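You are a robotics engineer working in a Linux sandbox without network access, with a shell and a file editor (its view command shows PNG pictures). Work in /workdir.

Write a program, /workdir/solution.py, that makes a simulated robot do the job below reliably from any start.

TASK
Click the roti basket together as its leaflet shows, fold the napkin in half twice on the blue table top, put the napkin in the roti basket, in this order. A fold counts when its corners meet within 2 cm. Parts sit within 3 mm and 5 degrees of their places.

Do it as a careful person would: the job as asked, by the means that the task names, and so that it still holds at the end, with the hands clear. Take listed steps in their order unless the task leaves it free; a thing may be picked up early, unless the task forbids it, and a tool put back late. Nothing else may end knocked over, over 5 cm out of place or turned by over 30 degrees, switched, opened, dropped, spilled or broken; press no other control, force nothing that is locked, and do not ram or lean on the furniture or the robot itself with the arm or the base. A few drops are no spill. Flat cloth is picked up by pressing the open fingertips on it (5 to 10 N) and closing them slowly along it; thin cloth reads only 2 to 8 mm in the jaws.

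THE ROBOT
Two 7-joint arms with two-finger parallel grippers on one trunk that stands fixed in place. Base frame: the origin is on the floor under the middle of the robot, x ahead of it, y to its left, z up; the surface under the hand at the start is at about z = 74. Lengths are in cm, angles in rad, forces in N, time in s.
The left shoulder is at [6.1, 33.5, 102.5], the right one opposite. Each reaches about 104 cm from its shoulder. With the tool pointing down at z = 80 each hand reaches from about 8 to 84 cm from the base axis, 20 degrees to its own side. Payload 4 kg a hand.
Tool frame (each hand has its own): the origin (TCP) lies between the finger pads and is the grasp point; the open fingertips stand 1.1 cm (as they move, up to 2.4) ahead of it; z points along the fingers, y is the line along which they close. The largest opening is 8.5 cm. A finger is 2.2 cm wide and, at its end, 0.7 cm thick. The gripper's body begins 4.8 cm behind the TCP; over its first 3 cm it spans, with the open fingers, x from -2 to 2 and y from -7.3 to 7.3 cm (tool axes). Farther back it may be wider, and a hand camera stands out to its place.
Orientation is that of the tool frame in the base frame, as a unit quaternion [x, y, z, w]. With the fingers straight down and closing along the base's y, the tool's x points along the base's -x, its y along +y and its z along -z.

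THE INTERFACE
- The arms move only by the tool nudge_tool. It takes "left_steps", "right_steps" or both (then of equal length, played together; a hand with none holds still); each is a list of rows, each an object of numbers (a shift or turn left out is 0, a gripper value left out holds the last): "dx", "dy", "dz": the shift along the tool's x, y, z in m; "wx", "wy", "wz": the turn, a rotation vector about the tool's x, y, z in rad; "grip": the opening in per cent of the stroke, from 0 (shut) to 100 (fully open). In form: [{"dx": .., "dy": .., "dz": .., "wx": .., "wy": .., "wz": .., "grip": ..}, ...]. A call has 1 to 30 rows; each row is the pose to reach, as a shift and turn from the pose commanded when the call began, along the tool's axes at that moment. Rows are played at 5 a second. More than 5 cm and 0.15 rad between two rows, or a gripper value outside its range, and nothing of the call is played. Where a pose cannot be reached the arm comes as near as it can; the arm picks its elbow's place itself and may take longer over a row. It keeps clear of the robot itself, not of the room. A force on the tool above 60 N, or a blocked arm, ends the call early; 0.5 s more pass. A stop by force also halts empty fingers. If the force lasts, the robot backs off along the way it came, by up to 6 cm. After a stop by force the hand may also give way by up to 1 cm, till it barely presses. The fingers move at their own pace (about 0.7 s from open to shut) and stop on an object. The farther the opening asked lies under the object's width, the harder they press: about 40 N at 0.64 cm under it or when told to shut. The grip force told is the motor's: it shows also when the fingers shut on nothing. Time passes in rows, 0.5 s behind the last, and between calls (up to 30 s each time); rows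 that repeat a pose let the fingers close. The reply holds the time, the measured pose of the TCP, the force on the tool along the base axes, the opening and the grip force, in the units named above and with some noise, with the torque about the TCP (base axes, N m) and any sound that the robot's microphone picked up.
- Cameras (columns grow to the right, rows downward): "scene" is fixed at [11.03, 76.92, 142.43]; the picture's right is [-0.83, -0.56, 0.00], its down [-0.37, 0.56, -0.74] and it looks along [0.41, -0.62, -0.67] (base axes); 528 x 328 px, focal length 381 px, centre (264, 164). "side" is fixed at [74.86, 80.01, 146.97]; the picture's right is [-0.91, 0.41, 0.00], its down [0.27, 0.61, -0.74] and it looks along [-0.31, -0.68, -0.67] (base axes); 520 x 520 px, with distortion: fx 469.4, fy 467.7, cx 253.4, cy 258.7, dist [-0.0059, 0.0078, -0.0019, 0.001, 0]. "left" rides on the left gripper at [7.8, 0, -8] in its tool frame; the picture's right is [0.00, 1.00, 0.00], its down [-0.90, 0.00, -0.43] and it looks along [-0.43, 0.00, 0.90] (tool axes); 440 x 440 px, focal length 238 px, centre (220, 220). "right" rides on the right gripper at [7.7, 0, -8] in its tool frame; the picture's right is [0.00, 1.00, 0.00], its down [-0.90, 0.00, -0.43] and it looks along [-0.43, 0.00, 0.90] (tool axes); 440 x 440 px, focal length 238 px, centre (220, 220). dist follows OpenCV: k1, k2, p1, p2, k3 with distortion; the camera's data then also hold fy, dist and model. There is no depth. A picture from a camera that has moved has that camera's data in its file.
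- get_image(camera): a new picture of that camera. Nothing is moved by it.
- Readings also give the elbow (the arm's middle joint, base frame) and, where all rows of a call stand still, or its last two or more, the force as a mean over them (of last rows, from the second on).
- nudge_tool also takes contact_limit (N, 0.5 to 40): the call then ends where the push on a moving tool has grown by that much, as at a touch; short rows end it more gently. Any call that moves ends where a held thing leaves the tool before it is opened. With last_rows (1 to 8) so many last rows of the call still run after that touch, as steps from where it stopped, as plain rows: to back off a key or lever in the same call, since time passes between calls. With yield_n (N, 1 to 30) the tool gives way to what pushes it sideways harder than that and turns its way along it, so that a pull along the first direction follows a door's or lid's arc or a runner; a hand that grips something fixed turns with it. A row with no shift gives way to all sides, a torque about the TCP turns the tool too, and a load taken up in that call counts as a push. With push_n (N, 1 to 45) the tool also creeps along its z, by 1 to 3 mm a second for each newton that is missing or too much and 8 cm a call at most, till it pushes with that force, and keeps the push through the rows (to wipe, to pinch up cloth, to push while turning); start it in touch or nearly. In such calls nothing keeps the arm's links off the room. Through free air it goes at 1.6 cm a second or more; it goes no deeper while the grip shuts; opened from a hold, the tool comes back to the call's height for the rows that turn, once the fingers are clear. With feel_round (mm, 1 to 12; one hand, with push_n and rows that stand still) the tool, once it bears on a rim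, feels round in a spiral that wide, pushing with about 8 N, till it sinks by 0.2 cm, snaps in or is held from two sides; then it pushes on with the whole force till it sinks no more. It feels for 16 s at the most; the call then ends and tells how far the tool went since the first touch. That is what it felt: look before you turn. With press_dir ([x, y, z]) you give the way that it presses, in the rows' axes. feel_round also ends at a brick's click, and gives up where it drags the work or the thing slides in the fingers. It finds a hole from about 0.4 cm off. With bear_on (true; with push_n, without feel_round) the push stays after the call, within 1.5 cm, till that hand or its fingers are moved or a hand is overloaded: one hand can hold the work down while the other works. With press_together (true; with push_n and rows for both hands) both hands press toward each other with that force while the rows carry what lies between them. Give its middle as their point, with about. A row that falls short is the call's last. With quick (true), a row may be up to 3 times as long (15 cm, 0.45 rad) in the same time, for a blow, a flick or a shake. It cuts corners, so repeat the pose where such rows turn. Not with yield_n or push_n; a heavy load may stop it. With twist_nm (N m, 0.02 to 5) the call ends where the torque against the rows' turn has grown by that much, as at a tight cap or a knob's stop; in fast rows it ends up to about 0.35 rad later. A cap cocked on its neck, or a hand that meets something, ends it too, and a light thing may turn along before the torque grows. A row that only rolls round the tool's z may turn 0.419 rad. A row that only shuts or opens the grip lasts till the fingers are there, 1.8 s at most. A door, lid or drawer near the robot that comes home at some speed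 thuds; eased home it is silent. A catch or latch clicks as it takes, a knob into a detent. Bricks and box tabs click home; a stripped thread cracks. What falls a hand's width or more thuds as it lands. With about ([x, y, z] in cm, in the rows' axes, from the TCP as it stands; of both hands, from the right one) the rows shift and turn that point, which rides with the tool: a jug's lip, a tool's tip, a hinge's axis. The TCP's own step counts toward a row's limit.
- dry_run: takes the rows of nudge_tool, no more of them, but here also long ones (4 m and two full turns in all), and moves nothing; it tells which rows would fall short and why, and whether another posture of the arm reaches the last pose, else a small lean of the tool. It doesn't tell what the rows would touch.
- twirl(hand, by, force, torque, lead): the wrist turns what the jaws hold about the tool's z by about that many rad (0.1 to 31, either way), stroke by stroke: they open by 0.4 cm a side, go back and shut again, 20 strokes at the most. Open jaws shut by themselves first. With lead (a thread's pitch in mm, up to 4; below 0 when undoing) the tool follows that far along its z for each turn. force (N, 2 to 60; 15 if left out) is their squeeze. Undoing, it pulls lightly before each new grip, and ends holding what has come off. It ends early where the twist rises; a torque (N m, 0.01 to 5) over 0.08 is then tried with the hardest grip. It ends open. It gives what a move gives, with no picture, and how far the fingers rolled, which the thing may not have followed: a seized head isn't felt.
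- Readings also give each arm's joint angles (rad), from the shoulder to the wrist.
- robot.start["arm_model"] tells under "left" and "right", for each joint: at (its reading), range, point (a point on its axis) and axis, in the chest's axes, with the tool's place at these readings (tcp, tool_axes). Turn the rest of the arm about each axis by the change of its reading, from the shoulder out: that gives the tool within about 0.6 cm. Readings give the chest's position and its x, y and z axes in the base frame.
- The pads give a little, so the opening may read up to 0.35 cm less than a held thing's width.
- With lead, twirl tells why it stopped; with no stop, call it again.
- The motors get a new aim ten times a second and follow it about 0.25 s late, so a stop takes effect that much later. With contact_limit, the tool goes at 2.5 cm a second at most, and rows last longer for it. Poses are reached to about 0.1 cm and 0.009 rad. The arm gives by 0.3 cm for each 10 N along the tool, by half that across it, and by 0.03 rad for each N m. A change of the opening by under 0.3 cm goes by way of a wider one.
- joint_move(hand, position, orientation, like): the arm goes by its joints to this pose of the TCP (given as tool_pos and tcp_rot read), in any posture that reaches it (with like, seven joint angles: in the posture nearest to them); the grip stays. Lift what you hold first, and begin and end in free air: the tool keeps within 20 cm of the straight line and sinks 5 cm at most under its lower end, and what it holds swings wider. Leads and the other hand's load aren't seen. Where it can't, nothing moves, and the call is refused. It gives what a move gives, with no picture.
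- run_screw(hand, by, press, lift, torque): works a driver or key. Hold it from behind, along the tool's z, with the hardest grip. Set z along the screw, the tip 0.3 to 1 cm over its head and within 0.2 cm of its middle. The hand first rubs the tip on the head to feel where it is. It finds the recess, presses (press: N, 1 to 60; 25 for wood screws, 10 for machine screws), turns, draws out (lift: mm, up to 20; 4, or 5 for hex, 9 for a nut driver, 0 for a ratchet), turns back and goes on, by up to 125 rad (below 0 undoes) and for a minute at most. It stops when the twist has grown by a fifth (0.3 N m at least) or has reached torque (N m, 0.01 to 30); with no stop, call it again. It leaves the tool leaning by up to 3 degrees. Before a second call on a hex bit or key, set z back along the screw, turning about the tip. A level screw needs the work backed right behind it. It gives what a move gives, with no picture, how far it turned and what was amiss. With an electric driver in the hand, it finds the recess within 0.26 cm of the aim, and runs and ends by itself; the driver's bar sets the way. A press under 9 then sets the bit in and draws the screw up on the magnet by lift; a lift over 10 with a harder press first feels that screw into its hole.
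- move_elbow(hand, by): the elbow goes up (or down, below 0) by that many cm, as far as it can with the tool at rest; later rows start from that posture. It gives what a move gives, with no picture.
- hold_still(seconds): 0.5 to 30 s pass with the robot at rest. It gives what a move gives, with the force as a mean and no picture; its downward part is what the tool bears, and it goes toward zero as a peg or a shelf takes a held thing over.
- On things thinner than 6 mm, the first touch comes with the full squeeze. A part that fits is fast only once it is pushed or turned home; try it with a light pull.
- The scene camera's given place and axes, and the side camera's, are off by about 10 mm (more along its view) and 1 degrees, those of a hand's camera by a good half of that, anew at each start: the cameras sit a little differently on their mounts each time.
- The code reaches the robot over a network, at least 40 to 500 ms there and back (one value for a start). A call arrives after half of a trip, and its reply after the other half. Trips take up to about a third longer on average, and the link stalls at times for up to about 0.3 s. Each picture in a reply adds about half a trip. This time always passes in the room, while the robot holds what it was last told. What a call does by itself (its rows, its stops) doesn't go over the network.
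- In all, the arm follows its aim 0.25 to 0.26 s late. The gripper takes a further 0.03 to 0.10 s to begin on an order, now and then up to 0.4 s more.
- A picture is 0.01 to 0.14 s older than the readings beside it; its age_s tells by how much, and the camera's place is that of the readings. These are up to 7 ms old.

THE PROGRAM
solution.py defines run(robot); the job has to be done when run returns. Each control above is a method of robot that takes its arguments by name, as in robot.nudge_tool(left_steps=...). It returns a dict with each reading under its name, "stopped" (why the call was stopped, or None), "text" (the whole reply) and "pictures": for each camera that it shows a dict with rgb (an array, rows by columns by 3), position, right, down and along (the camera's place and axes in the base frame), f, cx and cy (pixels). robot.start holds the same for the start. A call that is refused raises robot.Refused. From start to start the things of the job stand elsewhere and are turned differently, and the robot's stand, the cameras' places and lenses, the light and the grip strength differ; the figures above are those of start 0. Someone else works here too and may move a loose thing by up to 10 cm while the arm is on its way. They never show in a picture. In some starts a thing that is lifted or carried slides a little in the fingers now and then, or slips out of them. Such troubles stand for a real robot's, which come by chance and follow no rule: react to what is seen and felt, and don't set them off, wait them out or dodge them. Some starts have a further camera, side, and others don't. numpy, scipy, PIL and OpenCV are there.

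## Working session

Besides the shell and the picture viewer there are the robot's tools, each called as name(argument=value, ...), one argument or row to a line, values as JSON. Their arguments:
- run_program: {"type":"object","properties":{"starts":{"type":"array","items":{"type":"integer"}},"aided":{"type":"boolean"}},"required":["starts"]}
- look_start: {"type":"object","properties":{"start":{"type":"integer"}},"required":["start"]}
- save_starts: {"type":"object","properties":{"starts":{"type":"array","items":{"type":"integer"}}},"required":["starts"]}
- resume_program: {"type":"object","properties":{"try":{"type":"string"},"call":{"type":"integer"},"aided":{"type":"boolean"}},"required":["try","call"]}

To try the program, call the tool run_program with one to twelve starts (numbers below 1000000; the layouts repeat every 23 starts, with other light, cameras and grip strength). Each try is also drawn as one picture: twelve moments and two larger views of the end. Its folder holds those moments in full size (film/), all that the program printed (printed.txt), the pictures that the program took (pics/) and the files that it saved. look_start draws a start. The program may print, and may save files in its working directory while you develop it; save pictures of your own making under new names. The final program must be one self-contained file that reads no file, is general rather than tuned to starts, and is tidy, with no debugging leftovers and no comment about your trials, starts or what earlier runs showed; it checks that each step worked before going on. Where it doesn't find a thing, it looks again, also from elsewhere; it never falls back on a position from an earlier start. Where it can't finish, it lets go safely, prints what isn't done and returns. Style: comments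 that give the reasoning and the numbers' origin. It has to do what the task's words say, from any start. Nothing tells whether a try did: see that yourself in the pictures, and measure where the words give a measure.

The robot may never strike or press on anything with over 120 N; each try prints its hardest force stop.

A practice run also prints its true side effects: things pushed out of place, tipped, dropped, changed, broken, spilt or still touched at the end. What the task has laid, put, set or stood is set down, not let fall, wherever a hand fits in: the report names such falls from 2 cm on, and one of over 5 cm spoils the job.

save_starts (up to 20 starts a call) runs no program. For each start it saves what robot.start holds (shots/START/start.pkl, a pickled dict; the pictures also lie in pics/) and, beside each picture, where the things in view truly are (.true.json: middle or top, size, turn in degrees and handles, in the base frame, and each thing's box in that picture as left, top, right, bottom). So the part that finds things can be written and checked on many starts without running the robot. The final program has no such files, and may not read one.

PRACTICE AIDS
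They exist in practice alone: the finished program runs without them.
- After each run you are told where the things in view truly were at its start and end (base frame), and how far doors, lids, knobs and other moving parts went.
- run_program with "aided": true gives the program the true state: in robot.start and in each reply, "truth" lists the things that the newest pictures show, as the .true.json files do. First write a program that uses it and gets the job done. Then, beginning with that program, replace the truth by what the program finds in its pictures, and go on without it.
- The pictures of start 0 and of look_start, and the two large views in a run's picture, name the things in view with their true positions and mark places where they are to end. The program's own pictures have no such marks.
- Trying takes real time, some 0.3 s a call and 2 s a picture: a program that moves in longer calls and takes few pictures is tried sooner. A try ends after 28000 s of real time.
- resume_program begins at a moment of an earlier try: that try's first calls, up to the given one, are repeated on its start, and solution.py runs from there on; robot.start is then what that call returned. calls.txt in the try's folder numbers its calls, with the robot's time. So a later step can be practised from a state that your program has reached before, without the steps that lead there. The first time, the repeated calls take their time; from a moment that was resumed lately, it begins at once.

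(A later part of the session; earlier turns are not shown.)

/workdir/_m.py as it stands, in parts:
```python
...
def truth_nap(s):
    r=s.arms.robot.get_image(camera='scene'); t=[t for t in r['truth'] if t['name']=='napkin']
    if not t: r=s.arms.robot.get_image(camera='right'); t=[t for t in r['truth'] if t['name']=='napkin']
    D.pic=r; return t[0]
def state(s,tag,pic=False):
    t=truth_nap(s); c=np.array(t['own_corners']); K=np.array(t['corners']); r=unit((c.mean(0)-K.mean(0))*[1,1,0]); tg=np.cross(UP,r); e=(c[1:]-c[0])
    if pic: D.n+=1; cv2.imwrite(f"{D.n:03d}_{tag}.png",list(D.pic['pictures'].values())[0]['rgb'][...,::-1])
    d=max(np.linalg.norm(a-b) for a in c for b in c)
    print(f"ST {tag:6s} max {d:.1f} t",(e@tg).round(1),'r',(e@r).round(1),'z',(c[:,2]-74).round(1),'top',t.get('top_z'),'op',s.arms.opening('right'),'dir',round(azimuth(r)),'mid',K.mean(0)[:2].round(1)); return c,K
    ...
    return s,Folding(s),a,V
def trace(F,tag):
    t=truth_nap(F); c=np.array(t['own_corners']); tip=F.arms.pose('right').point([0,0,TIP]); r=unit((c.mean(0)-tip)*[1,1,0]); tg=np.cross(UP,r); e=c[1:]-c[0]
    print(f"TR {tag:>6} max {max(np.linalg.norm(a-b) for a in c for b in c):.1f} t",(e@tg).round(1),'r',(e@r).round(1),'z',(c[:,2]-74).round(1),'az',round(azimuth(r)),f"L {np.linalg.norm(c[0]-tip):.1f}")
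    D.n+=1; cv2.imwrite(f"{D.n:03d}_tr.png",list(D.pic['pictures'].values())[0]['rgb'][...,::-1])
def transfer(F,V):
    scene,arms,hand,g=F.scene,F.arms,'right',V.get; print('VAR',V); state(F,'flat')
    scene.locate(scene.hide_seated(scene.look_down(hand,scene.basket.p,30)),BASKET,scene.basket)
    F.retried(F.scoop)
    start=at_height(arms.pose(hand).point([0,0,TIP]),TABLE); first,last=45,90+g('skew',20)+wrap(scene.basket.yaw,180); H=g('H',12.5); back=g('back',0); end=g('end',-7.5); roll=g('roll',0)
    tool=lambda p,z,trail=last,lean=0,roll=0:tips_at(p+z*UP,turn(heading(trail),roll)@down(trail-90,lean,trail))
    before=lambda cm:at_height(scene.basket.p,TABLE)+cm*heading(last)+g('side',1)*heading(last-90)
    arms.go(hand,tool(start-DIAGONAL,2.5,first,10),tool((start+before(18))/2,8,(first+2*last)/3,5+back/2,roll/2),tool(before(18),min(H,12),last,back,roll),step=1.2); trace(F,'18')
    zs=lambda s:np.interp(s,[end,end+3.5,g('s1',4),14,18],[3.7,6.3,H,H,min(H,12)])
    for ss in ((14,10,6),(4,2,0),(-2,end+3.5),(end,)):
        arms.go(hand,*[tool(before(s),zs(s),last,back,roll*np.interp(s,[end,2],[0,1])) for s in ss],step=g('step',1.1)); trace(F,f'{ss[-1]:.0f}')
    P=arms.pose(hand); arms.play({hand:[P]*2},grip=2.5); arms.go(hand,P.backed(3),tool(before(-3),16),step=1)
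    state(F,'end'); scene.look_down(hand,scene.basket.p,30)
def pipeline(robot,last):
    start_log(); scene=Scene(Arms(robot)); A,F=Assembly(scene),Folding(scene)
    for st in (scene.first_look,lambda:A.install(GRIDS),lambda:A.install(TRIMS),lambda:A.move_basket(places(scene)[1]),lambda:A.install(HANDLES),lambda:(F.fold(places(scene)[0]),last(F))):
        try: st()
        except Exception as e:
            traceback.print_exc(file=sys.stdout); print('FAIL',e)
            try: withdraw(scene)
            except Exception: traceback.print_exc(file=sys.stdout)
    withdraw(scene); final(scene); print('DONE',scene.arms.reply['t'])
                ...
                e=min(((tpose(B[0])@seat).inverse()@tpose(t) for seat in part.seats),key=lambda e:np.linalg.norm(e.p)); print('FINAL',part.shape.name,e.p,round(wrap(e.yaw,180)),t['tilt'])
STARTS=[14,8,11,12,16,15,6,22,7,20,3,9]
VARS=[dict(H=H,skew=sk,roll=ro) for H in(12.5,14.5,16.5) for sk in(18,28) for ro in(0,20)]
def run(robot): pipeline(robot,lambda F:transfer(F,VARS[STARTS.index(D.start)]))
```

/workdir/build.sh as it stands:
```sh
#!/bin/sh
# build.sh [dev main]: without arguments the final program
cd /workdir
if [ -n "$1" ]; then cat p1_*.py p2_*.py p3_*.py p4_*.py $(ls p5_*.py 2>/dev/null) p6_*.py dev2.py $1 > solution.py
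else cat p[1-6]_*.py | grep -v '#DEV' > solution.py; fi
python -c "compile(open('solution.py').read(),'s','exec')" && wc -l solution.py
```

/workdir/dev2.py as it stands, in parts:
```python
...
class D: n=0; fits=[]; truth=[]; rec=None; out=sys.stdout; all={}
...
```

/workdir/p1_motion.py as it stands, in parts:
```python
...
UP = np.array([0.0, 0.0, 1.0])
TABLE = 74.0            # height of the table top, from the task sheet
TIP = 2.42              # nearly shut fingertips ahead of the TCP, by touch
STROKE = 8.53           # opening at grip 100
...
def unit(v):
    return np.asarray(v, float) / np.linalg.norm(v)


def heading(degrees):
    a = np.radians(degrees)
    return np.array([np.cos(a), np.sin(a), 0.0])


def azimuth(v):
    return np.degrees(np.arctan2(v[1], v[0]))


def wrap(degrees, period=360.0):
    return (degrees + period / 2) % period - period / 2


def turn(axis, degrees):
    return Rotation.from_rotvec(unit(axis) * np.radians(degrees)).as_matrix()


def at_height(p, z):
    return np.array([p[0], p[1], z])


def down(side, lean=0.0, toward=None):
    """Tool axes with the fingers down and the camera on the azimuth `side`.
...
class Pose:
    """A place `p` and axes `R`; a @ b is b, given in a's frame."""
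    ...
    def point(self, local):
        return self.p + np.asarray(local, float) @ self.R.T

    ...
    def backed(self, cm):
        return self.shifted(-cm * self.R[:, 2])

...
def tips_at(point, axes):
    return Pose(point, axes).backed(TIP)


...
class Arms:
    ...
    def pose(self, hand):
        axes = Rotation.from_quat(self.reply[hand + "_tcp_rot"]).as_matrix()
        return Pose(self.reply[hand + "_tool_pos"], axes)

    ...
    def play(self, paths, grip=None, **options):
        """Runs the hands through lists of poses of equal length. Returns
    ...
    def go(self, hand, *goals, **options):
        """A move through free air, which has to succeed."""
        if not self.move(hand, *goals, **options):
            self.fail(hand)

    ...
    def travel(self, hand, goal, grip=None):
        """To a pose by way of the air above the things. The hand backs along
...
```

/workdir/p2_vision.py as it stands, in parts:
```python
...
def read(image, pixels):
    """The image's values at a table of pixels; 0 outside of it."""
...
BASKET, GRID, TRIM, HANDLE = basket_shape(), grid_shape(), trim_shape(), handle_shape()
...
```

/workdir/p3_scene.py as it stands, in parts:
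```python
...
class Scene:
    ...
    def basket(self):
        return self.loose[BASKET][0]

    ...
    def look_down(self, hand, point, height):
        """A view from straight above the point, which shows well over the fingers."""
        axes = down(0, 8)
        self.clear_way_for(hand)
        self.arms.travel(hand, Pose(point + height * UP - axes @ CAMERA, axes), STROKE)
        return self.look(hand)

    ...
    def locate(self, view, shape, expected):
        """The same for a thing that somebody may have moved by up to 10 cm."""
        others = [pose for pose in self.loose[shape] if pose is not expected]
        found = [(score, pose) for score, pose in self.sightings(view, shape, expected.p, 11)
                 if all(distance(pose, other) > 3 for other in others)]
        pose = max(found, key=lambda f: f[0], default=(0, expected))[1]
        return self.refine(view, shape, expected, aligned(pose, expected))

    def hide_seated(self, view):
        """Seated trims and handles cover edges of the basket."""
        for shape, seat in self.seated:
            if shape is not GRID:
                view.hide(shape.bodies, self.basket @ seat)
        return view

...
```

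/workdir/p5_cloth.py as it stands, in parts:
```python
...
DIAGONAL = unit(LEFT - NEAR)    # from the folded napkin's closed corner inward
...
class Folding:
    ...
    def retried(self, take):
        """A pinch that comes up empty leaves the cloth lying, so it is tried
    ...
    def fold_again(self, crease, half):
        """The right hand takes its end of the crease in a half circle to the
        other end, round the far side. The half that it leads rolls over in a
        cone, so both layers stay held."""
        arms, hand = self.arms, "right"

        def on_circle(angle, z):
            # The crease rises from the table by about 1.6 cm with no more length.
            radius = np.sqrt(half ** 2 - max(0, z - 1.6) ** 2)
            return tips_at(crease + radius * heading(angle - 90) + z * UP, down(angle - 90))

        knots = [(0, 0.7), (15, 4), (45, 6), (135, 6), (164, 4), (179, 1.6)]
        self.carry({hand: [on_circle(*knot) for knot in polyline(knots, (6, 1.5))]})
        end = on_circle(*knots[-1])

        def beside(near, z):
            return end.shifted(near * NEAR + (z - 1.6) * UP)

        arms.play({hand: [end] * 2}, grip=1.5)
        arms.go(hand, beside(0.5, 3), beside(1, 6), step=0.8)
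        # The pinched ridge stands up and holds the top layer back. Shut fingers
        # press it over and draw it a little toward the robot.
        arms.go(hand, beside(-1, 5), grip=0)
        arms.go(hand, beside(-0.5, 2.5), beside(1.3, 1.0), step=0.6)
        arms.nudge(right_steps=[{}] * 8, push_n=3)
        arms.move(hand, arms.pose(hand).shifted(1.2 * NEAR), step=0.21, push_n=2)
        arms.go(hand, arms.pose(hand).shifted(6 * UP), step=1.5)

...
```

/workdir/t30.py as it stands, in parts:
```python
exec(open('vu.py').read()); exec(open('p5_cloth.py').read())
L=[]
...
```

View /workdir/v.png

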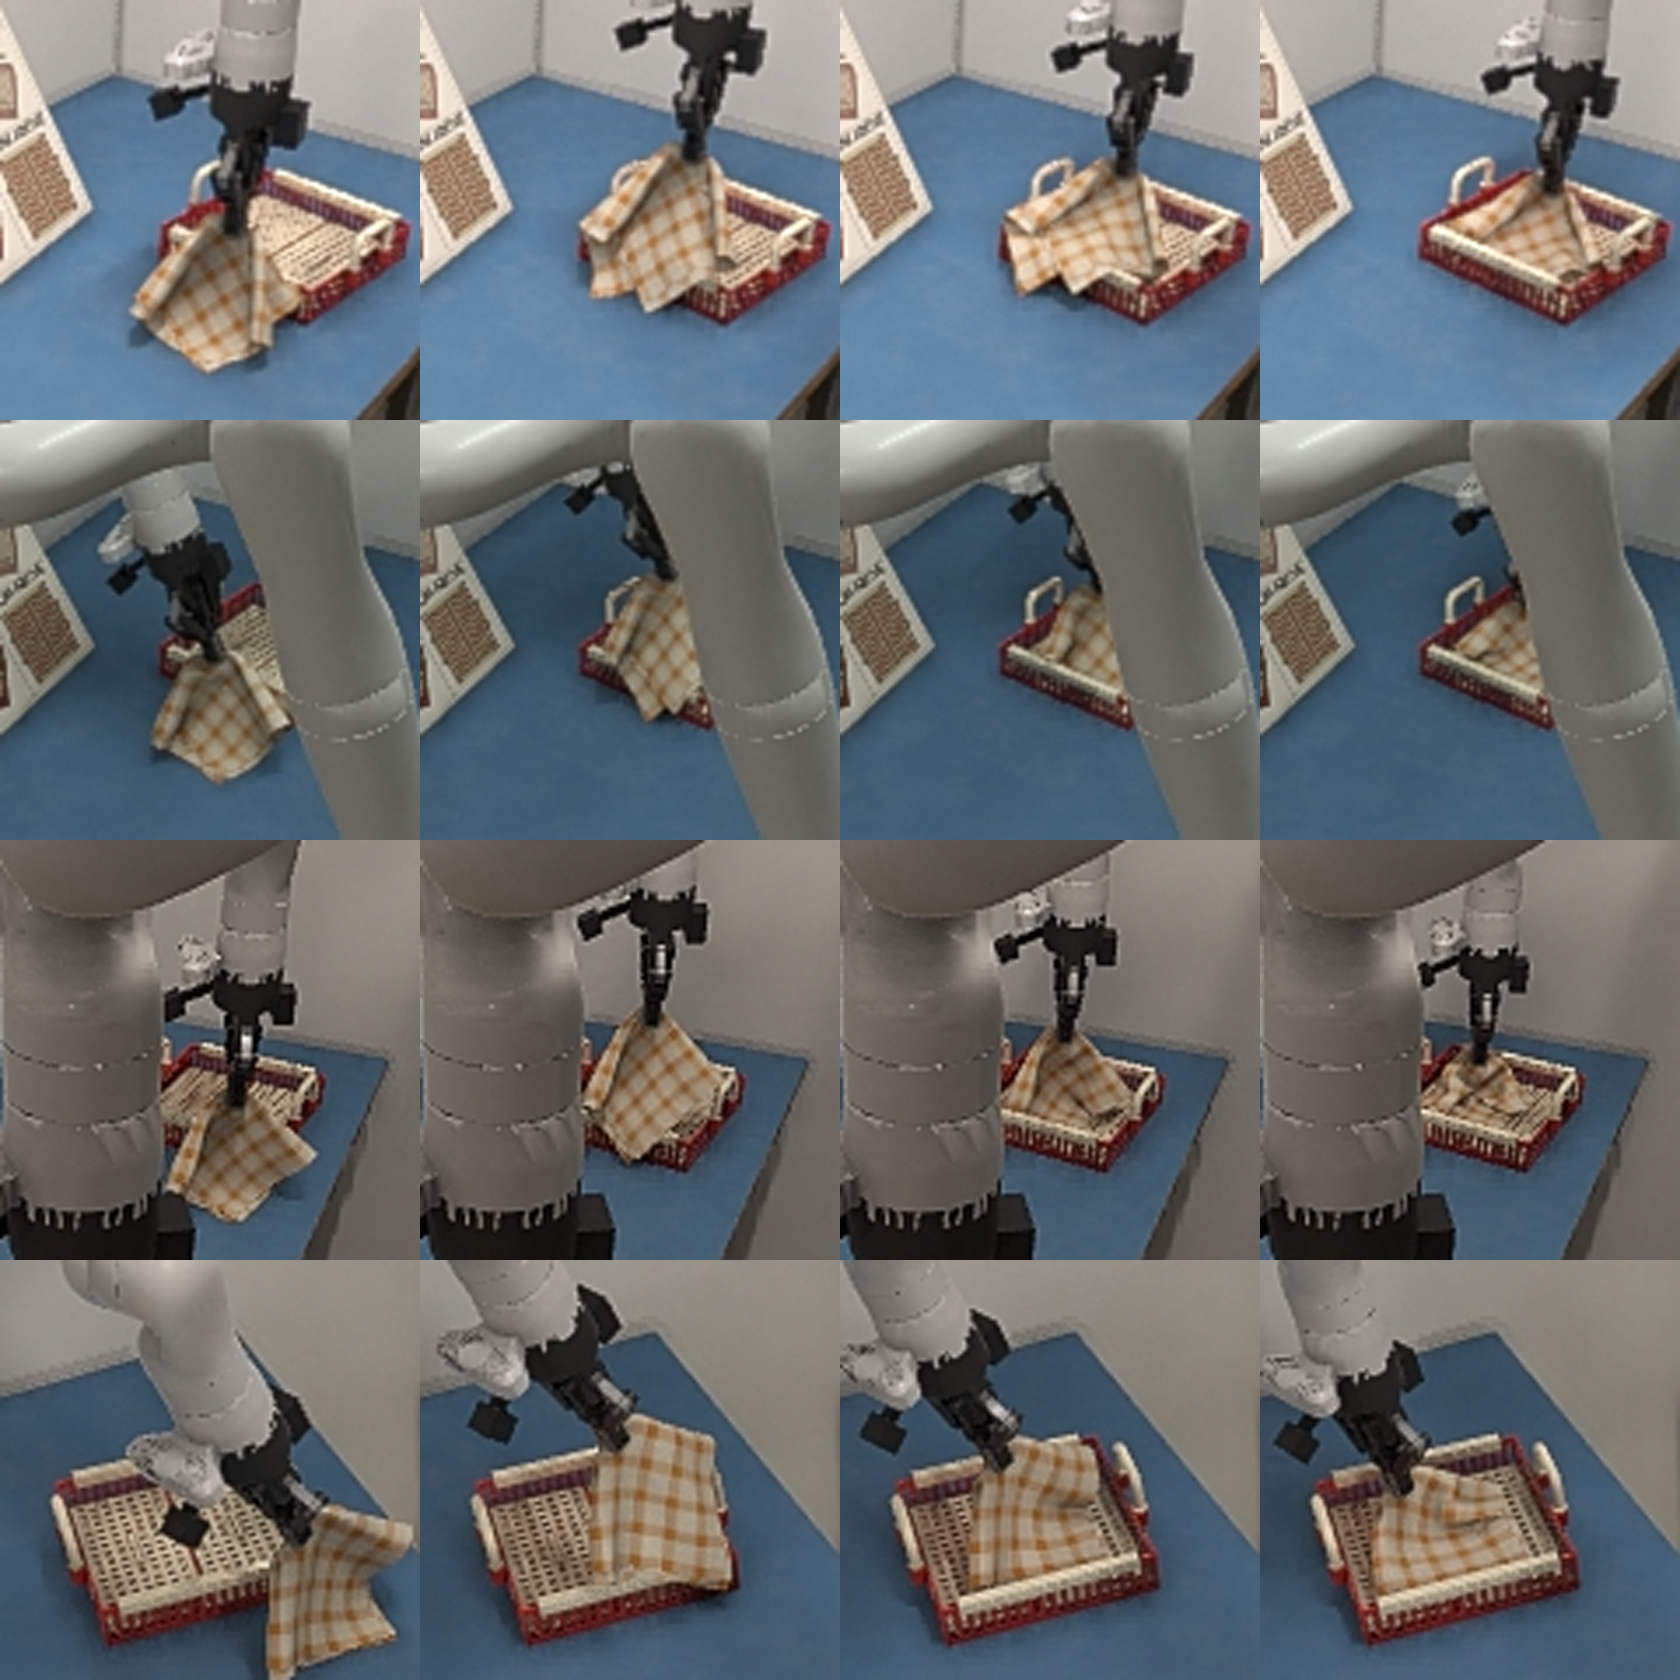

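```bash
cd /workdir && cat c16.py; for d in runs/032_start*; do echo "# $d"; grep -v '^  ' $d/log.txt 2>/dev/null | cut -c1-150 | tail -9; done | head -130
```

```text
def main(robot,k):
    a=Arms(robot); h='right'; O=np.array([39,8,74.]); corner=k<8; lead=(-0.5,2)[k%2]; back=(0,-30)[k//2%2]
    u,d,c4=twofold(a,O,end=179)
    K=np.array(tru(a,'napkin')[0]['corners']); nose=np.sort((K-O)@u)[:2].mean(); print('K',K.tolist(),nose)
    O=O+nose*u+d*((c4[0]-O)@d+12.6)
    e,inw,th,b=(O+1.0*d+0.3*u,unit(u-d),10,4.2) if corner else (O-5.5*d,u,10,3.5)
    P=scoop(a,h,e,inw,th,b); op=a.opening(h)
    c5=nap(a,'pin3'); print('RES',1,corner*1,op,k,*c4.ravel(),*c5.ravel())
    t0=P.point([0,0,TIP]); L=np.mean((c5-t0)@inw); print('L',L)
    G=lambda p,z,way,th=0:tips_at(at_height(p,74+z),down(way-90,th,way))
    w0=azimuth(inw); Bk=flat(50.5,-26.1,-97); w1=83-45*corner; H=L+7
    a.move(h,*[G(t0+inw*s,z,w0) for s,z in ((-1,3),(2,10),(L*0.5,L),(L*0.5,H))],step=1.5); c6=nap(a,'hang3')
    s0=(11 if corner else 7)+lead*0.3; q=lambda s:Bk.p+heading(w1)*s
    a.move(h,G(q(s0),H,w1),step=2); a.move(h,G(q(s0+0.5),L+3,w1),step=1.2); c7=nap(a,'rim3'); print('RES',2,corner*1,op,k,*c6.ravel(),*c7.ravel(),*[] ); print('Z',c6[:,2],c7[:,2])
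    end=G(q(s0-L+1-lead),2.3,w1,back)
    a.move(h,G(q(s0-1-lead*0.5),L-1,w1,back/4),G(q(s0-L/2-lead),L/2+1,w1,back/2),end,step=1.0); c8=nap(a,'laid3')
    a.move(h,end,end,grip=2.5); a.move(h,end.backed(3),G(q(-2),15,83),step=1); c9=nap(a,'f3'); shot(a,h,'f3r')
    print('RES',3,corner*1,lead,back,k,*c4.ravel(),*c9.ravel())
# runs/032_start120
RES 1 1 0.25 5 50.2 24.8 74.1 50.1 24.2 74.4 49.6 25.1 74.2 49.6 24.4 74.2 50.1 25.3 74.1 50.0 24.6 74.4 49.6 25.5 74.2 49.6 24.9 74.2
L 15.36377338159641
hang3 [[44.6, 16.2, 79.0], [46.1, 19.4, 81.0], [44.7, 19.1, 80.2], [45.7, 17.9, 79.5]] 99.0 0.11 d [2.09 1.64 4.06 1.71 3.14 2.16]
rim3 [[58.3, -21.2, 75.4], [60.4, -18.3, 77.3], [58.7, -18.5, 76.6], [59.7, -19.7, 75.8]] 95.4 0.1 d [2.09 1.85 4.05 1.75 2.98 2.17]
RES 2 1 0.25 5 44.6 16.2 79.0 46.1 19.4 81.0 44.7 19.1 80.2 45.7 17.9 79.5 58.3 -21.2 75.4 60.4 -18.3 77.3 58.7 -18.5 76.6 59.7 -19.7 75.8
Z [79.  81.  80.2 79.5] [75.4 77.3 76.6 75.8]
laid3 [[58.2, -20.8, 74.5], [58.8, -20.1, 74.9], [56.7, -18.1, 74.5], [58.5, -20.0, 74.8]] 79.3 0.25 d [0.91 2.93 1.   2.63 3.09 0.33]
f3 [[58.2, -20.8, 74.5], [58.9, -20.2, 74.9], [56.8, -18.1, 74.5], [58.5, -19.9, 74.8]] 78.8 0.26 d [0.99 3.   1.   2.49 3.04 0.51]
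RES 3 1 2 0 5 50.2 24.8 74.1 50.1 24.2 74.4 49.6 25.1 74.2 49.6 24.4 74.2 58.2 -20.8 74.5 58.9 -20.2 74.9 56.8 -18.1 74.5 58.5 -19.9 74.8
# runs/032_start143
RES 1 1 0.32 6 50.3 24.6 74.1 50.0 24.3 74.5 49.4 25.3 74.1 49.7 24.2 74.2 50.1 25.3 74.1 49.9 25.0 74.5 49.2 25.9 74.1 49.6 24.8 74.2
L 14.897754804252312
hang3 [[44.6, 20.1, 79.1], [46.2, 20.3, 80.9], [44.7, 20.7, 80.3], [45.2, 20.1, 80.1]] 99.1 0.09 d [1.17 1.66 2.42 0.81 1.35 1.3 ]
rim3 [[58.9, -18.2, 75.5], [60.4, -18.3, 77.4], [58.7, -18.0, 76.8], [59.3, -18.4, 76.5]] 95.6 0.09 d [1.1  1.83 2.42 0.78 1.33 1.42]
RES 2 1 0.32 6 44.6 20.1 79.1 46.2 20.3 80.9 44.7 20.7 80.3 45.2 20.1 80.1 58.9 -18.2 75.5 60.4 -18.3 77.4 58.7 -18.0 76.8 59.3 -18.4 76.5
Z [79.1 80.9 80.3 80.1] [75.5 77.4 76.8 76.5]
laid3 [[57.8, -18.3, 74.5], [60.1, -19.2, 74.8], [58.3, -17.9, 74.6], [58.7, -18.3, 74.6]] 79.4 0.23 d [0.91 2.23 2.49 0.57 0.65 1.68]
f3 [[58.0, -18.2, 74.5], [60.2, -19.2, 74.8], [58.5, -17.8, 74.6], [58.8, -18.2, 74.5]] 79.5 0.26 d [0.8  2.21 2.44 0.51 0.65 1.75]
RES 3 1 -0.5 -30 6 50.3 24.6 74.1 50.0 24.3 74.5 49.4 25.3 74.1 49.7 24.2 74.2 58.0 -18.2 74.5 60.2 -19.2 74.8 58.5 -17.8 74.6 58.8 -18.2 74.5
# runs/032_start166
RES 1 1 0.32 7 50.2 24.5 74.1 50.2 24.0 74.5 49.9 24.8 74.3 49.4 24.2 74.2 49.9 25.0 74.1 49.9 24.5 74.5 49.6 25.1 74.3 49.2 24.7 74.2
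L 14.936563542399284
hang3 [[45.1, 18.9, 78.8], [45.9, 20.3, 80.9], [44.8, 19.6, 80.1], [45.1, 19.1, 79.9]] 98.7 0.09 d [1.12 1.53 2.65 0.62 1.51 1.75]
rim3 [[58.8, -18.5, 75.2], [60.7, -16.1, 77.5], [58.3, -18.2, 76.6], [58.7, -18.5, 76.3]] 95.1 0.1 d [1.1  3.31 3.83 0.58 1.52 3.35]
RES 2 1 0.32 7 45.1 18.9 78.8 45.9 20.3 80.9 44.8 19.6 80.1 45.1 19.1 79.9 58.8 -18.5 75.2 60.7 -16.1 77.5 58.3 -18.2 76.6 58.7 -18.5 76.3
Z [78.8 80.9 80.1 79.9] [75.2 77.5 76.6 76.3]
laid3 [[58.0, -19.6, 74.5], [58.1, -19.4, 74.9], [57.0, -18.4, 74.5], [58.0, -19.7, 74.6]] 79.1 0.24 d [0.14 1.54 0.46 1.64 1.56 0.44]
f3 [[58.0, -19.6, 74.5], [58.2, -19.4, 74.9], [57.0, -18.3, 74.5], [58.0, -19.6, 74.6]] 79.5 0.25 d [0.1  1.68 0.49 1.64 1.64 0.41]
RES 3 1 2 -30 7 50.2 24.5 74.1 50.2 24.0 74.5 49.9 24.8 74.3 49.4 24.2 74.2 58.0 -19.6 74.5 58.2 -19.4 74.9 57.0 -18.3 74.5 58.0 -19.6 74.6
# runs/032_start189
RES 1 0 0.31 8 50.4 24.4 74.1 50.1 24.0 74.4 49.8 24.8 74.2 49.7 24.1 74.2 50.7 25.7 74.1 50.2 24.3 74.5 50.0 25.7 74.2 50.0 25.4 74.2
L 11.81478469627806
hang3 [[50.7, 17.2, 78.7], [49.1, 21.7, 81.4], [49.1, 21.5, 80.0], [50.1, 21.3, 80.0]] 95.5 0.08 d [4.34 1.41 5.49 1.02 4.77 1.77]
rim3 [[58.1, -22.2, 75.0], [57.6, -17.2, 77.7], [57.5, -17.3, 76.3], [58.5, -17.8, 76.3]] 91.7 0.08 d [4.61 1.41 5.7  1.12 5.1  1.77]
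RES 2 0 0.31 8 50.7 17.2 78.7 49.1 21.7 81.4 49.1 21.5 80.0 50.1 21.3 80.0 58.1 -22.2 75.0 57.6 -17.2 77.7 57.5 -17.3 76.3 58.5 -17.8 76.3
Z [78.7 81.4 80.  80. ] [75.  77.7 76.3 76.3]
laid3 [[58.2, -22.8, 74.5], [57.3, -19.5, 74.7], [57.2, -18.4, 74.5], [57.8, -18.9, 74.5]] 79.4 0.22 d [3.92 1.12 3.43 0.78 4.51 0.81]
f3 [[58.3, -22.8, 74.5], [57.3, -19.4, 74.7], [57.2, -18.3, 74.5], [57.9, -18.9, 74.5]] 77.0 0.26 d [3.92 1.12 3.55 0.92 4.63 0.81]
RES 3 0 -0.5 0 8 50.4 24.4 74.1 50.1 24.0 74.4 49.8 24.8 74.2 49.7 24.1 74.2 58.3 -22.8 74.5 57.3 -19.4 74.7 57.2 -18.3 74.5 57.9 -18.9 74.5
# runs/032_start212
RES 1 0 0.28 9 50.0 24.5 74.1 50.4 24.0 74.4 49.8 25.0 74.2 49.4 24.1 74.2 50.2 25.5 74.1 50.3 24.2 74.4 49.8 25.6 74.3 49.6 25.2 74.2
L 11.62104305607422
hang3 [[50.0, 18.2, 77.9], [49.0, 21.8, 81.1], [48.8, 21.1, 79.7], [49.2, 20.9, 79.5]] 95.0 0.08 d [3.24 1.58 4.92 0.49 3.62 1.85]
rim3 [[58.0, -20.9, 74.5], [57.7, -16.7, 78.9], [57.2, -16.3, 78.8], [57.7, -16.5, 78.9]] 91.3 0.08 d [6.23 0.65 6.09 0.55 6.35 0.2 ]
RES 2 0 0.28 9 50.0 18.2 77.9 49.0 21.8 81.1 48.8 21.1 79.7 49.2 20.9 79.5 58.0 -20.9 74.5 57.7 -16.7 78.9 57.2 -16.3 78.8 57.7 -16.5 78.9
Z [77.9 81.1 79.7 79.5] [74.5 78.9 78.8 78.9]
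laid3 [[58.3, -21.9, 74.7], [58.0, -21.3, 76.4], [57.7, -20.3, 76.4], [57.8, -20.5, 76.3]] 79.4 0.22 d [2.18 1.04 1.83 0.24 2.41 0.83]
f3 [[58.3, -21.8, 74.7], [58.0, -21.3, 76.4], [57.7, -20.3, 76.5], [57.7, -20.5, 76.3]] 77.0 0.26 d [2.15 1.05 1.8  0.28 2.42 0.86]
RES 3 0 2 0 9 50.0 24.5 74.1 50.4 24.0 74.4 49.8 25.0 74.2 49.4 24.1 74.2 58.3 -21.8 74.7 58.0 -21.3 76.4 57.7 -20.3 76.5 57.7 -20.5 76.3
# runs/032_start235
RES 1 0 0.42 10 50.3 24.5 74.1 50.1 24.1 74.5 49.3 25.2 74.1 49.8 24.1 74.2 50.4 26.3 74.1 50.1 24.9 74.5 49.3 26.5 74.2 49.8 26.0 74.2
L 11.905900883067488
hang3 [[50.2, 17.8, 78.8], [49.5, 21.6, 81.8], [48.7, 20.5, 80.0], [49.8, 18.4, 79.9]] 95.6 0.08 d [1.32 2.26 4.89 2.37 3.31 3.73]
rim3 [[57.8, -22.0, 74.9], [57.7, -18.0, 77.8], [56.4, -19.3, 76.0], [57.4, -21.1, 76.0]] 91.7 0.08 d [1.48 2.57 4.94 2.06 3.23 3.6 ]
RES 2 0 0.42 10 50.2 17.8 78.8 49.5 21.6 81.8 48.7 20.5 80.0 49.8 18.4 79.9 57.8 -22.0 74.9 57.7 -18.0 77.8 56.4 -19.3 76.0 57.4 -21.1 76.0
Z [78.8 81.8 80.  79.9] [74.9 77.8 76.  76. ]
laid3 [[58.6, -21.4, 74.5], [57.7, -19.8, 74.8], [56.8, -19.0, 74.5], [58.0, -19.7, 74.5]] 79.0 0.22 d [1.8  1.24 1.86 1.39 3.   0.44]
f3 [[58.6, -21.3, 74.5], [57.6, -19.9, 74.8], [56.8, -18.9, 74.5], [58.0, -19.6, 74.5]] 77.2 0.27 d [1.8  1.32 1.75 1.39 3.   0.58]
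RES 3 0 -0.5 -30 10 50.3 24.5 74.1 50.1 24.1 74.5 49.3 25.2 74.1 49.8 24.1 74.2 58.6 -21.3 74.5 57.6 -19.9 74.8 56.8 -18.9 74.5 58.0 -19.6 74.5
# runs/032_start258
RES 1 0 0.28 11 50.0 24.7 74.1 50.1 24.0 74.4 49.4 25.0 74.2 49.4 24.4 74.2 50.3 25.9 74.1 50.1 24.4 74.5 49.6 25.9 74.2 49.7 25.6 74.2
L 11.800026659106821
hang3 [[50.0, 16.3, 78.5], [49.3, 20.7, 81.4], [48.3, 19.5, 79.7], [48.7, 18.5, 79.4]] 95.3 0.08 d [2.71 2.31 5.32 1.12 3.82 3.03]
rim3 [[57.3, -22.4, 74.8], [57.5, -18.1, 77.6], [56.2, -18.8, 76.0], [56.7, -20.3, 75.8]] 91.6 0.07 d [2.4  2.18 5.14 1.59 3.95 2.95]
RES 2 0 0.28 11 50.0 16.3 78.5 49.3 20.7 81.4 48.3 19.5 79.7 48.7 18.5 79.4 57.3 -22.4 74.8 57.5 -18.1 77.6 56.2 -18.8 76.0 56.7 -20.3 75.8
Z [78.5 81.4 79.7 79.4] [74.8 77.6 76.  75.8]
laid3 [[58.6, -21.1, 74.5], [57.4, -21.3, 75.0], [56.7, -20.2, 74.5], [57.9, -21.1, 74.6]] 78.9 0.22 d [0.71 1.4  1.32 1.5  2.1  0.67]
f3 [[58.6, -21.1, 74.5], [57.4, -21.5, 74.9], [56.7, -20.2, 74.5], [57.9, -21.1, 74.6]] 77.3 0.27 d [0.71 1.53 1.33 1.5  2.1  0.71]
RES 3 0 2 -30 11 50.0 24.7 74.1 50.1 24.0 74.4 49.4 25.0 74.2 49.4 24.4 74.2 58.6 -21.1 74.5 57.4 -21.5 74.9 56.7 -20.2 74.5 57.9 -21.1 74.6
# runs/032_start28
RES 1 1 0.38 1 50.3 24.7 74.1 50.1 24.1 74.5 49.7 25.0 74.2 49.7 24.3 74.2 50.4 25.4 74.1 49.9 24.5 74.5 49.7 25.7 74.2 49.8 25.0 74.2
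L 15.480605072795948
hang3 [[44.5, 19.2, 78.9], [45.4, 20.1, 81.4], [44.7, 19.8, 80.2], [45.1, 19.4, 79.8]] 99.3 0.1 d [1.1  1.42 2.81 0.69 1.45 1.77]
rim3 [[58.6, -18.5, 75.1], [60.6, -16.3, 78.0], [58.3, -18.2, 76.4], [58.7, -18.6, 76.0]] 95.5 0.11 d [0.91 3.39 4.15 0.69 1.37 3.59]
RES 2 1 0.38 1 44.5 19.2 78.9 45.4 20.1 81.4 44.7 19.8 80.2 45.1 19.4 79.8 58.6 -18.5 75.1 60.6 -16.3 78.0 58.3 -18.2 76.4 58.7 -18.6 76.0
Z [78.9 81.4 80.2 79.8] [75.1 78.  76.4 76. ]
laid3 [[57.5, -18.9, 74.5], [57.4, -19.7, 75.0], [57.8, -18.9, 74.7], [57.4, -19.2, 74.6]] 79.4 0.25 d [0.33 0.94 0.95 0.51 0.36 0.64]
f3 [[57.5, -18.9, 74.5], [57.4, -19.7, 75.0], [57.9, -18.8, 74.7], [57.4, -19.2, 74.6]] 78.6 0.26 d [0.33 1.07 0.95 0.65 0.46 0.64]
RES 3 1 2 0 1 50.3 24.7 74.1 50.1 24.1 74.5 49.7 25.0 74.2 49.7 24.3 74.2 57.5 -18.9 74.5 57.4 -19.7 75.0 57.9 -18.8 74.7 57.4 -19.2 74.6
# runs/032_start5
RES 1 1 0.28 0 50.5 24.5 74.1 50.7 24.0 74.4 50.2 24.9 74.2 49.9 24.1 74.2 50.5 25.3 74.1 50.4 24.5 74.4 50.2 25.6 74.2 50.0 24.9 74.2
L 15.21638350854986
hang3 [[45.1, 18.9, 79.0], [46.0, 21.2, 81.5], [45.2, 20.1, 80.2], [45.2, 19.7, 80.1]] 99.1 0.09 d [1.36 1.88 3.51 0.41 1.7  2.2 ]
rim3 [[59.0, -18.8, 75.4], [60.5, -16.3, 78.0], [58.6, -18.2, 76.6], [58.7, -18.4, 76.5]] 95.5 0.1 d [1.21 3.03 3.91 0.24 1.4  3.15]
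RES 2 1 0.28 0 45.1 18.9 79.0 46.0 21.2 81.5 45.2 20.1 80.2 45.2 19.7 80.1 59.0 -18.8 75.4 60.5 -16.3 78.0 58.6 -18.2 76.6 58.7 -18.4 76.5
Z [79.  81.5 80.2 80.1] [75.4 78.  76.6 76.5]
laid3 [[50.5, -25.9, 74.5], [59.7, -18.3, 75.2], [56.0, -18.1, 74.5], [56.3, -21.3, 76.4]] 79.4 0.23 d [ 7.64  3.77 11.95  3.73  9.54  4.69]
f3 [[50.5, -25.9, 74.5], [59.9, -18.3, 75.0], [56.1, -18.1, 74.5], [56.5, -21.2, 76.4]] 78.6 0.25 d [ 7.85  3.84 12.1   3.66  9.6   4.68]
RES 3 1 -0.5 0 0 50.5 24.5 74.1 50.7 24.0 74.4 50.2 24.9 74.2 49.9 24.1 74.2 50.5 -25.9 74.5 59.9 -18.3 75.0 56.1 -18.1 74.5 56.5 -21.2 76.4
# runs/032_start51
RES 1 1 0.84 2 50.2 24.7 74.1 50.6 23.8 74.4 50.2 24.7 74.3 49.7 24.3 74.2 50.4 25.5 74.1 50.7 24.6 74.4 50.4 25.5 74.3 49.9 25.2 74.2
L 15.619791324886156
hang3 [[44.5, 18.1, 79.0], [46.4, 20.4, 81.5], [45.0, 19.7, 80.3], [45.0, 19.6, 80.0]] 99.9 0.1 d [1.87 1.97 3.89 0.32 2.12 2.2 ]
rim3 [[58.0, -19.7, 74.9], [61.0, -16.5, 78.2], [58.7, -18.5, 76.3], [58.6, -18.6, 76.0]] 95.9 0.11 d [1.67 3.59 5.49 0.33 1.97 3.87]
RES 2 1 0.84 2 44.5 18.1 79.0 46.4 20.4 81.5 45.0 19.7 80.3 45.0 19.6 80.0 58.0 -19.7 74.9 61.0 -16.5 78.2 58.7 -18.5 76.3 58.6 -18.6 76.0
Z [79.  81.5 80.3 80. ] [74.9 78.2 76.3 76. ]
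laid3 [[58.2, -18.8, 74.5], [60.2, -20.5, 74.9], [58.1, -18.6, 74.6], [57.8, -18.6, 74.5]] 79.3 0.24 d [0.45 2.85 2.66 0.32 0.24 3.09]
f3 [[58.2, -18.8, 74.5], [60.2, -20.5, 74.9], [58.1, -18.5, 74.6], [57.8, -18.5, 74.5]] 79.4 0.26 d [0.5  2.92 2.66 0.32 0.33 3.15]
RES 3 1 -0.5 -30 2 50.2 24.7 74.1 50.6 23.8 74.4 50.2 24.7 74.3 49.7 24.3 74.2 58.2 -18.8 74.5 60.2 -20.5 74.9 58.1 -18.5 74.6 57.8 -18.5 74.5
# runs/032_start74
RES 1 1 0.28 3 50.3 24.4 74.1 50.2 23.8 74.4 49.9 24.7 74.2 49.8 24.1 74.2 50.3 24.7 74.1 50.1 24.1 74.4 49.9 25.0 74.2 49.8 24.4 74.2
L 15.448311781028114
hang3 [[46.3, 17.9, 78.9], [47.4, 20.2, 81.2], [46.0, 19.1, 80.2], [45.9, 18.4, 79.9]] 99.0 0.11 d [1.19 2.04 3.43 0.77 1.79 2.68]
rim3 [[59.7, -19.6, 75.5], [62.0, -16.7, 77.9], [60.0, -18.0, 76.8], [59.8, -18.7, 76.5]] 95.6 0.11 d [1.35 2.63 4.41 0.79 2.08 3.29]
RES 2 1 0.28 3 46.3 17.9 78.9 47.4 20.2 81.2 46.0 19.1 80.2 45.9 18.4 79.9 59.7 -19.6 75.5 62.0 -16.7 77.9 60.0 -18.0 76.8 59.8 -18.7 76.5
Z [78.9 81.2 80.2 79.9] [75.5 77.9 76.8 76.5]
laid3 [[58.3, -20.1, 74.5], [58.7, -20.5, 74.8], [57.3, -19.4, 74.6], [57.5, -20.0, 74.6]] 79.0 0.23 d [0.81 1.79 0.64 0.63 1.22 1.32]
f3 [[58.3, -20.1, 74.5], [58.6, -20.6, 74.9], [57.4, -19.4, 74.6], [57.5, -19.9, 74.6]] 78.9 0.26 d [0.83 1.72 0.71 0.51 1.14 1.34]
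RES 3 1 2 -30 3 50.3 24.4 74.1 50.2 23.8 74.4 49.9 24.7 74.2 49.8 24.1 74.2 58.3 -20.1 74.5 58.6 -20.6 74.9 57.4 -19.4 74.6 57.5 -19.9 74.6
# runs/032_start97
RES 1 1 0.4 4 50.4 24.4 74.1 50.9 23.4 74.4 50.4 24.3 74.3 49.8 24.0 74.2 50.2 24.9 74.1 50.7 24.0 74.4 50.2 24.7 74.3 49.6 24.5 74.2
L 15.31683181033194
hang3 [[45.4, 17.8, 79.3], [46.2, 19.1, 80.8], [45.9, 18.6, 80.0], [45.8, 18.5, 80.0]] 99.3 0.09 d [1.07 0.99 2.14 0.14 1.17 1.08]
rim3 [[58.9, -20.6, 75.7], [59.9, -18.8, 77.2], [59.6, -19.6, 76.3], [59.5, -19.7, 76.3]] 95.6 0.1 d [1.24 1.24 2.55 0.14 1.36 1.33]
RES 2 1 0.4 4 45.4 17.8 79.3 46.2 19.1 80.8 45.9 18.6 80.0 45.8 18.5 80.0 58.9 -20.6 75.7 59.9 -18.8 77.2 59.6 -19.6 76.3 59.5 -19.7 76.3
Z [79.3 80.8 80.  80. ] [75.7 77.2 76.3 76.3]
laid3 [[58.8, -20.8, 74.5], [59.9, -19.8, 75.0], [59.5, -20.1, 74.6], [58.8, -20.6, 74.6]] 79.5 0.21 d [0.22 0.64 1.57 0.86 0.99 1.42]
f3 [[58.9, -20.6, 74.5], [60.3, -20.1, 75.0], [59.6, -20.0, 74.6], [59.0, -20.4, 74.5]] 79.0 0.24 d [0.22 0.81 1.57 0.73 0.93 1.42]
RES 3 1 -0.5 0 4 50.4 24.4 74.1 50.9 23.4 74.4 50.4 24.3 74.3 49.8 24.0 74.2 58.9 -20.6 74.5 60.3 -20.1 75.0 59.6 -20.0 74.6 59.0 -20.4 74.5
```

```bash
cd /workdir && python - <<'E'
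s=open('tr.py').read()
a=s.index('def trace'); b=s.index('def pipeline')
new='''def trace(F,tag):
    r=F.arms.robot.get_image(camera='left'); D.n+=1; cv2.imwrite(f"{D.n:03d}_tr.png",r['pictures']['left']['rgb'][...,::-1])
    t=([t for t in r['truth'] if t['name']=='napkin'] or [truth_nap(F)])[0]; c=np.array(t['own_corners']); tip=F.arms.pose('right').point([0,0,TIP]); r=unit((c.mean(0)-tip)*[1,1,0]); tg=np.cross(UP,r); e=c[1:]-c[0]
    print(f"TR {tag:>6} max {max(np.linalg.norm(a-b) for a in c for b in c):.1f} t",(e@tg).round(1),'r',(e@r).round(1),'z',(c[:,2]-74).round(1),'az',round(azimuth(r)),f"L {np.linalg.norm(c[0]-tip):.1f}")
def transfer(F,V):
    scene,arms,hand,g=F.scene,F.arms,'right',V.get; print('VAR',V); state(F,'flat')
    scene.locate(scene.hide_seated(scene.look_down(hand,scene.basket.p,30)),BASKET,scene.basket)
    F.retried(F.scoop)
    start=at_height(arms.pose(hand).point([0,0,TIP]),TABLE); first,last=45,90+g('skew',20)+wrap(scene.basket.yaw,180); H=g('H',12.5); back=g('back',0); end=g('end',-7.5); roll=g('roll',0)
    arms.travel('left',Pose(start+[-2,24,20],down(-85,70)),STROKE)
    tool=lambda p,z,trail=last,lean=0,roll=0:tips_at(p+z*UP,turn(heading(trail),roll)@down(trail-90,lean,trail))
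    before=lambda cm:at_height(scene.basket.p,TABLE)+cm*heading(last)+g('side',1)*heading(last-90)
    H1=g('H1',13.5); top=start+g('peel',2)*DIAGONAL
    arms.go(hand,tool(start-0.5*DIAGONAL,3,first,10),tool((start+top)/2,9,first,5),tool(top,H1,first),step=1.2); trace(F,'up')
    arms.go(hand,tool((top+before(18))/2,(H1+H)/2,(first+2*last)/3,back/2,roll/2),tool(before(18),H,last,back,roll),step=1.2); trace(F,'18')
    zs=lambda s:np.interp(s,[end,end+3.5,g('s1',4)],[3.7,6.3,H])
    for ss in ((12,),(6,),(4,2,0),(-2,end+3.5),(end,)):
        arms.go(hand,*[tool(before(s),zs(s),last,back,roll*np.interp(s,[end,2],[0,1])) for s in ss],step=g('step',1.1)); trace(F,f'{ss[-1]:.0f}')
    P=arms.pose(hand); arms.play({hand:[P]*2},grip=2.5); arms.go(hand,P.backed(3),tool(before(-3),16),step=1)
    state(F,'end'); scene.look_down(hand,scene.basket.p,30)
'''
open('tr.py','w').write(new+s[b:])
open('l7.py','w').write('''STARTS=[14,8,11,12,16,15,6,22,7,20,3,9]
VARS=[dict(H=16,roll=20,skew=25),dict(H=14,roll=20,skew=25),dict(H=16,roll=0,skew=20),dict(H=15,roll=30,skew=15)]*3
def run(robot): pipeline(robot,lambda F:transfer(F,VARS[STARTS.index(D.start)]))
''')
s=open('p5_cloth.py').read(); s=s.replace("(164, 4), (179, 1.6)]","(163, 4), (178, 1.6)]"); open('p5_cloth.py','w').write(s)
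E
cat lab.py tr.py l7.py > _m.py; sh build.sh _m.py
```

```text
1847 solution.py
```

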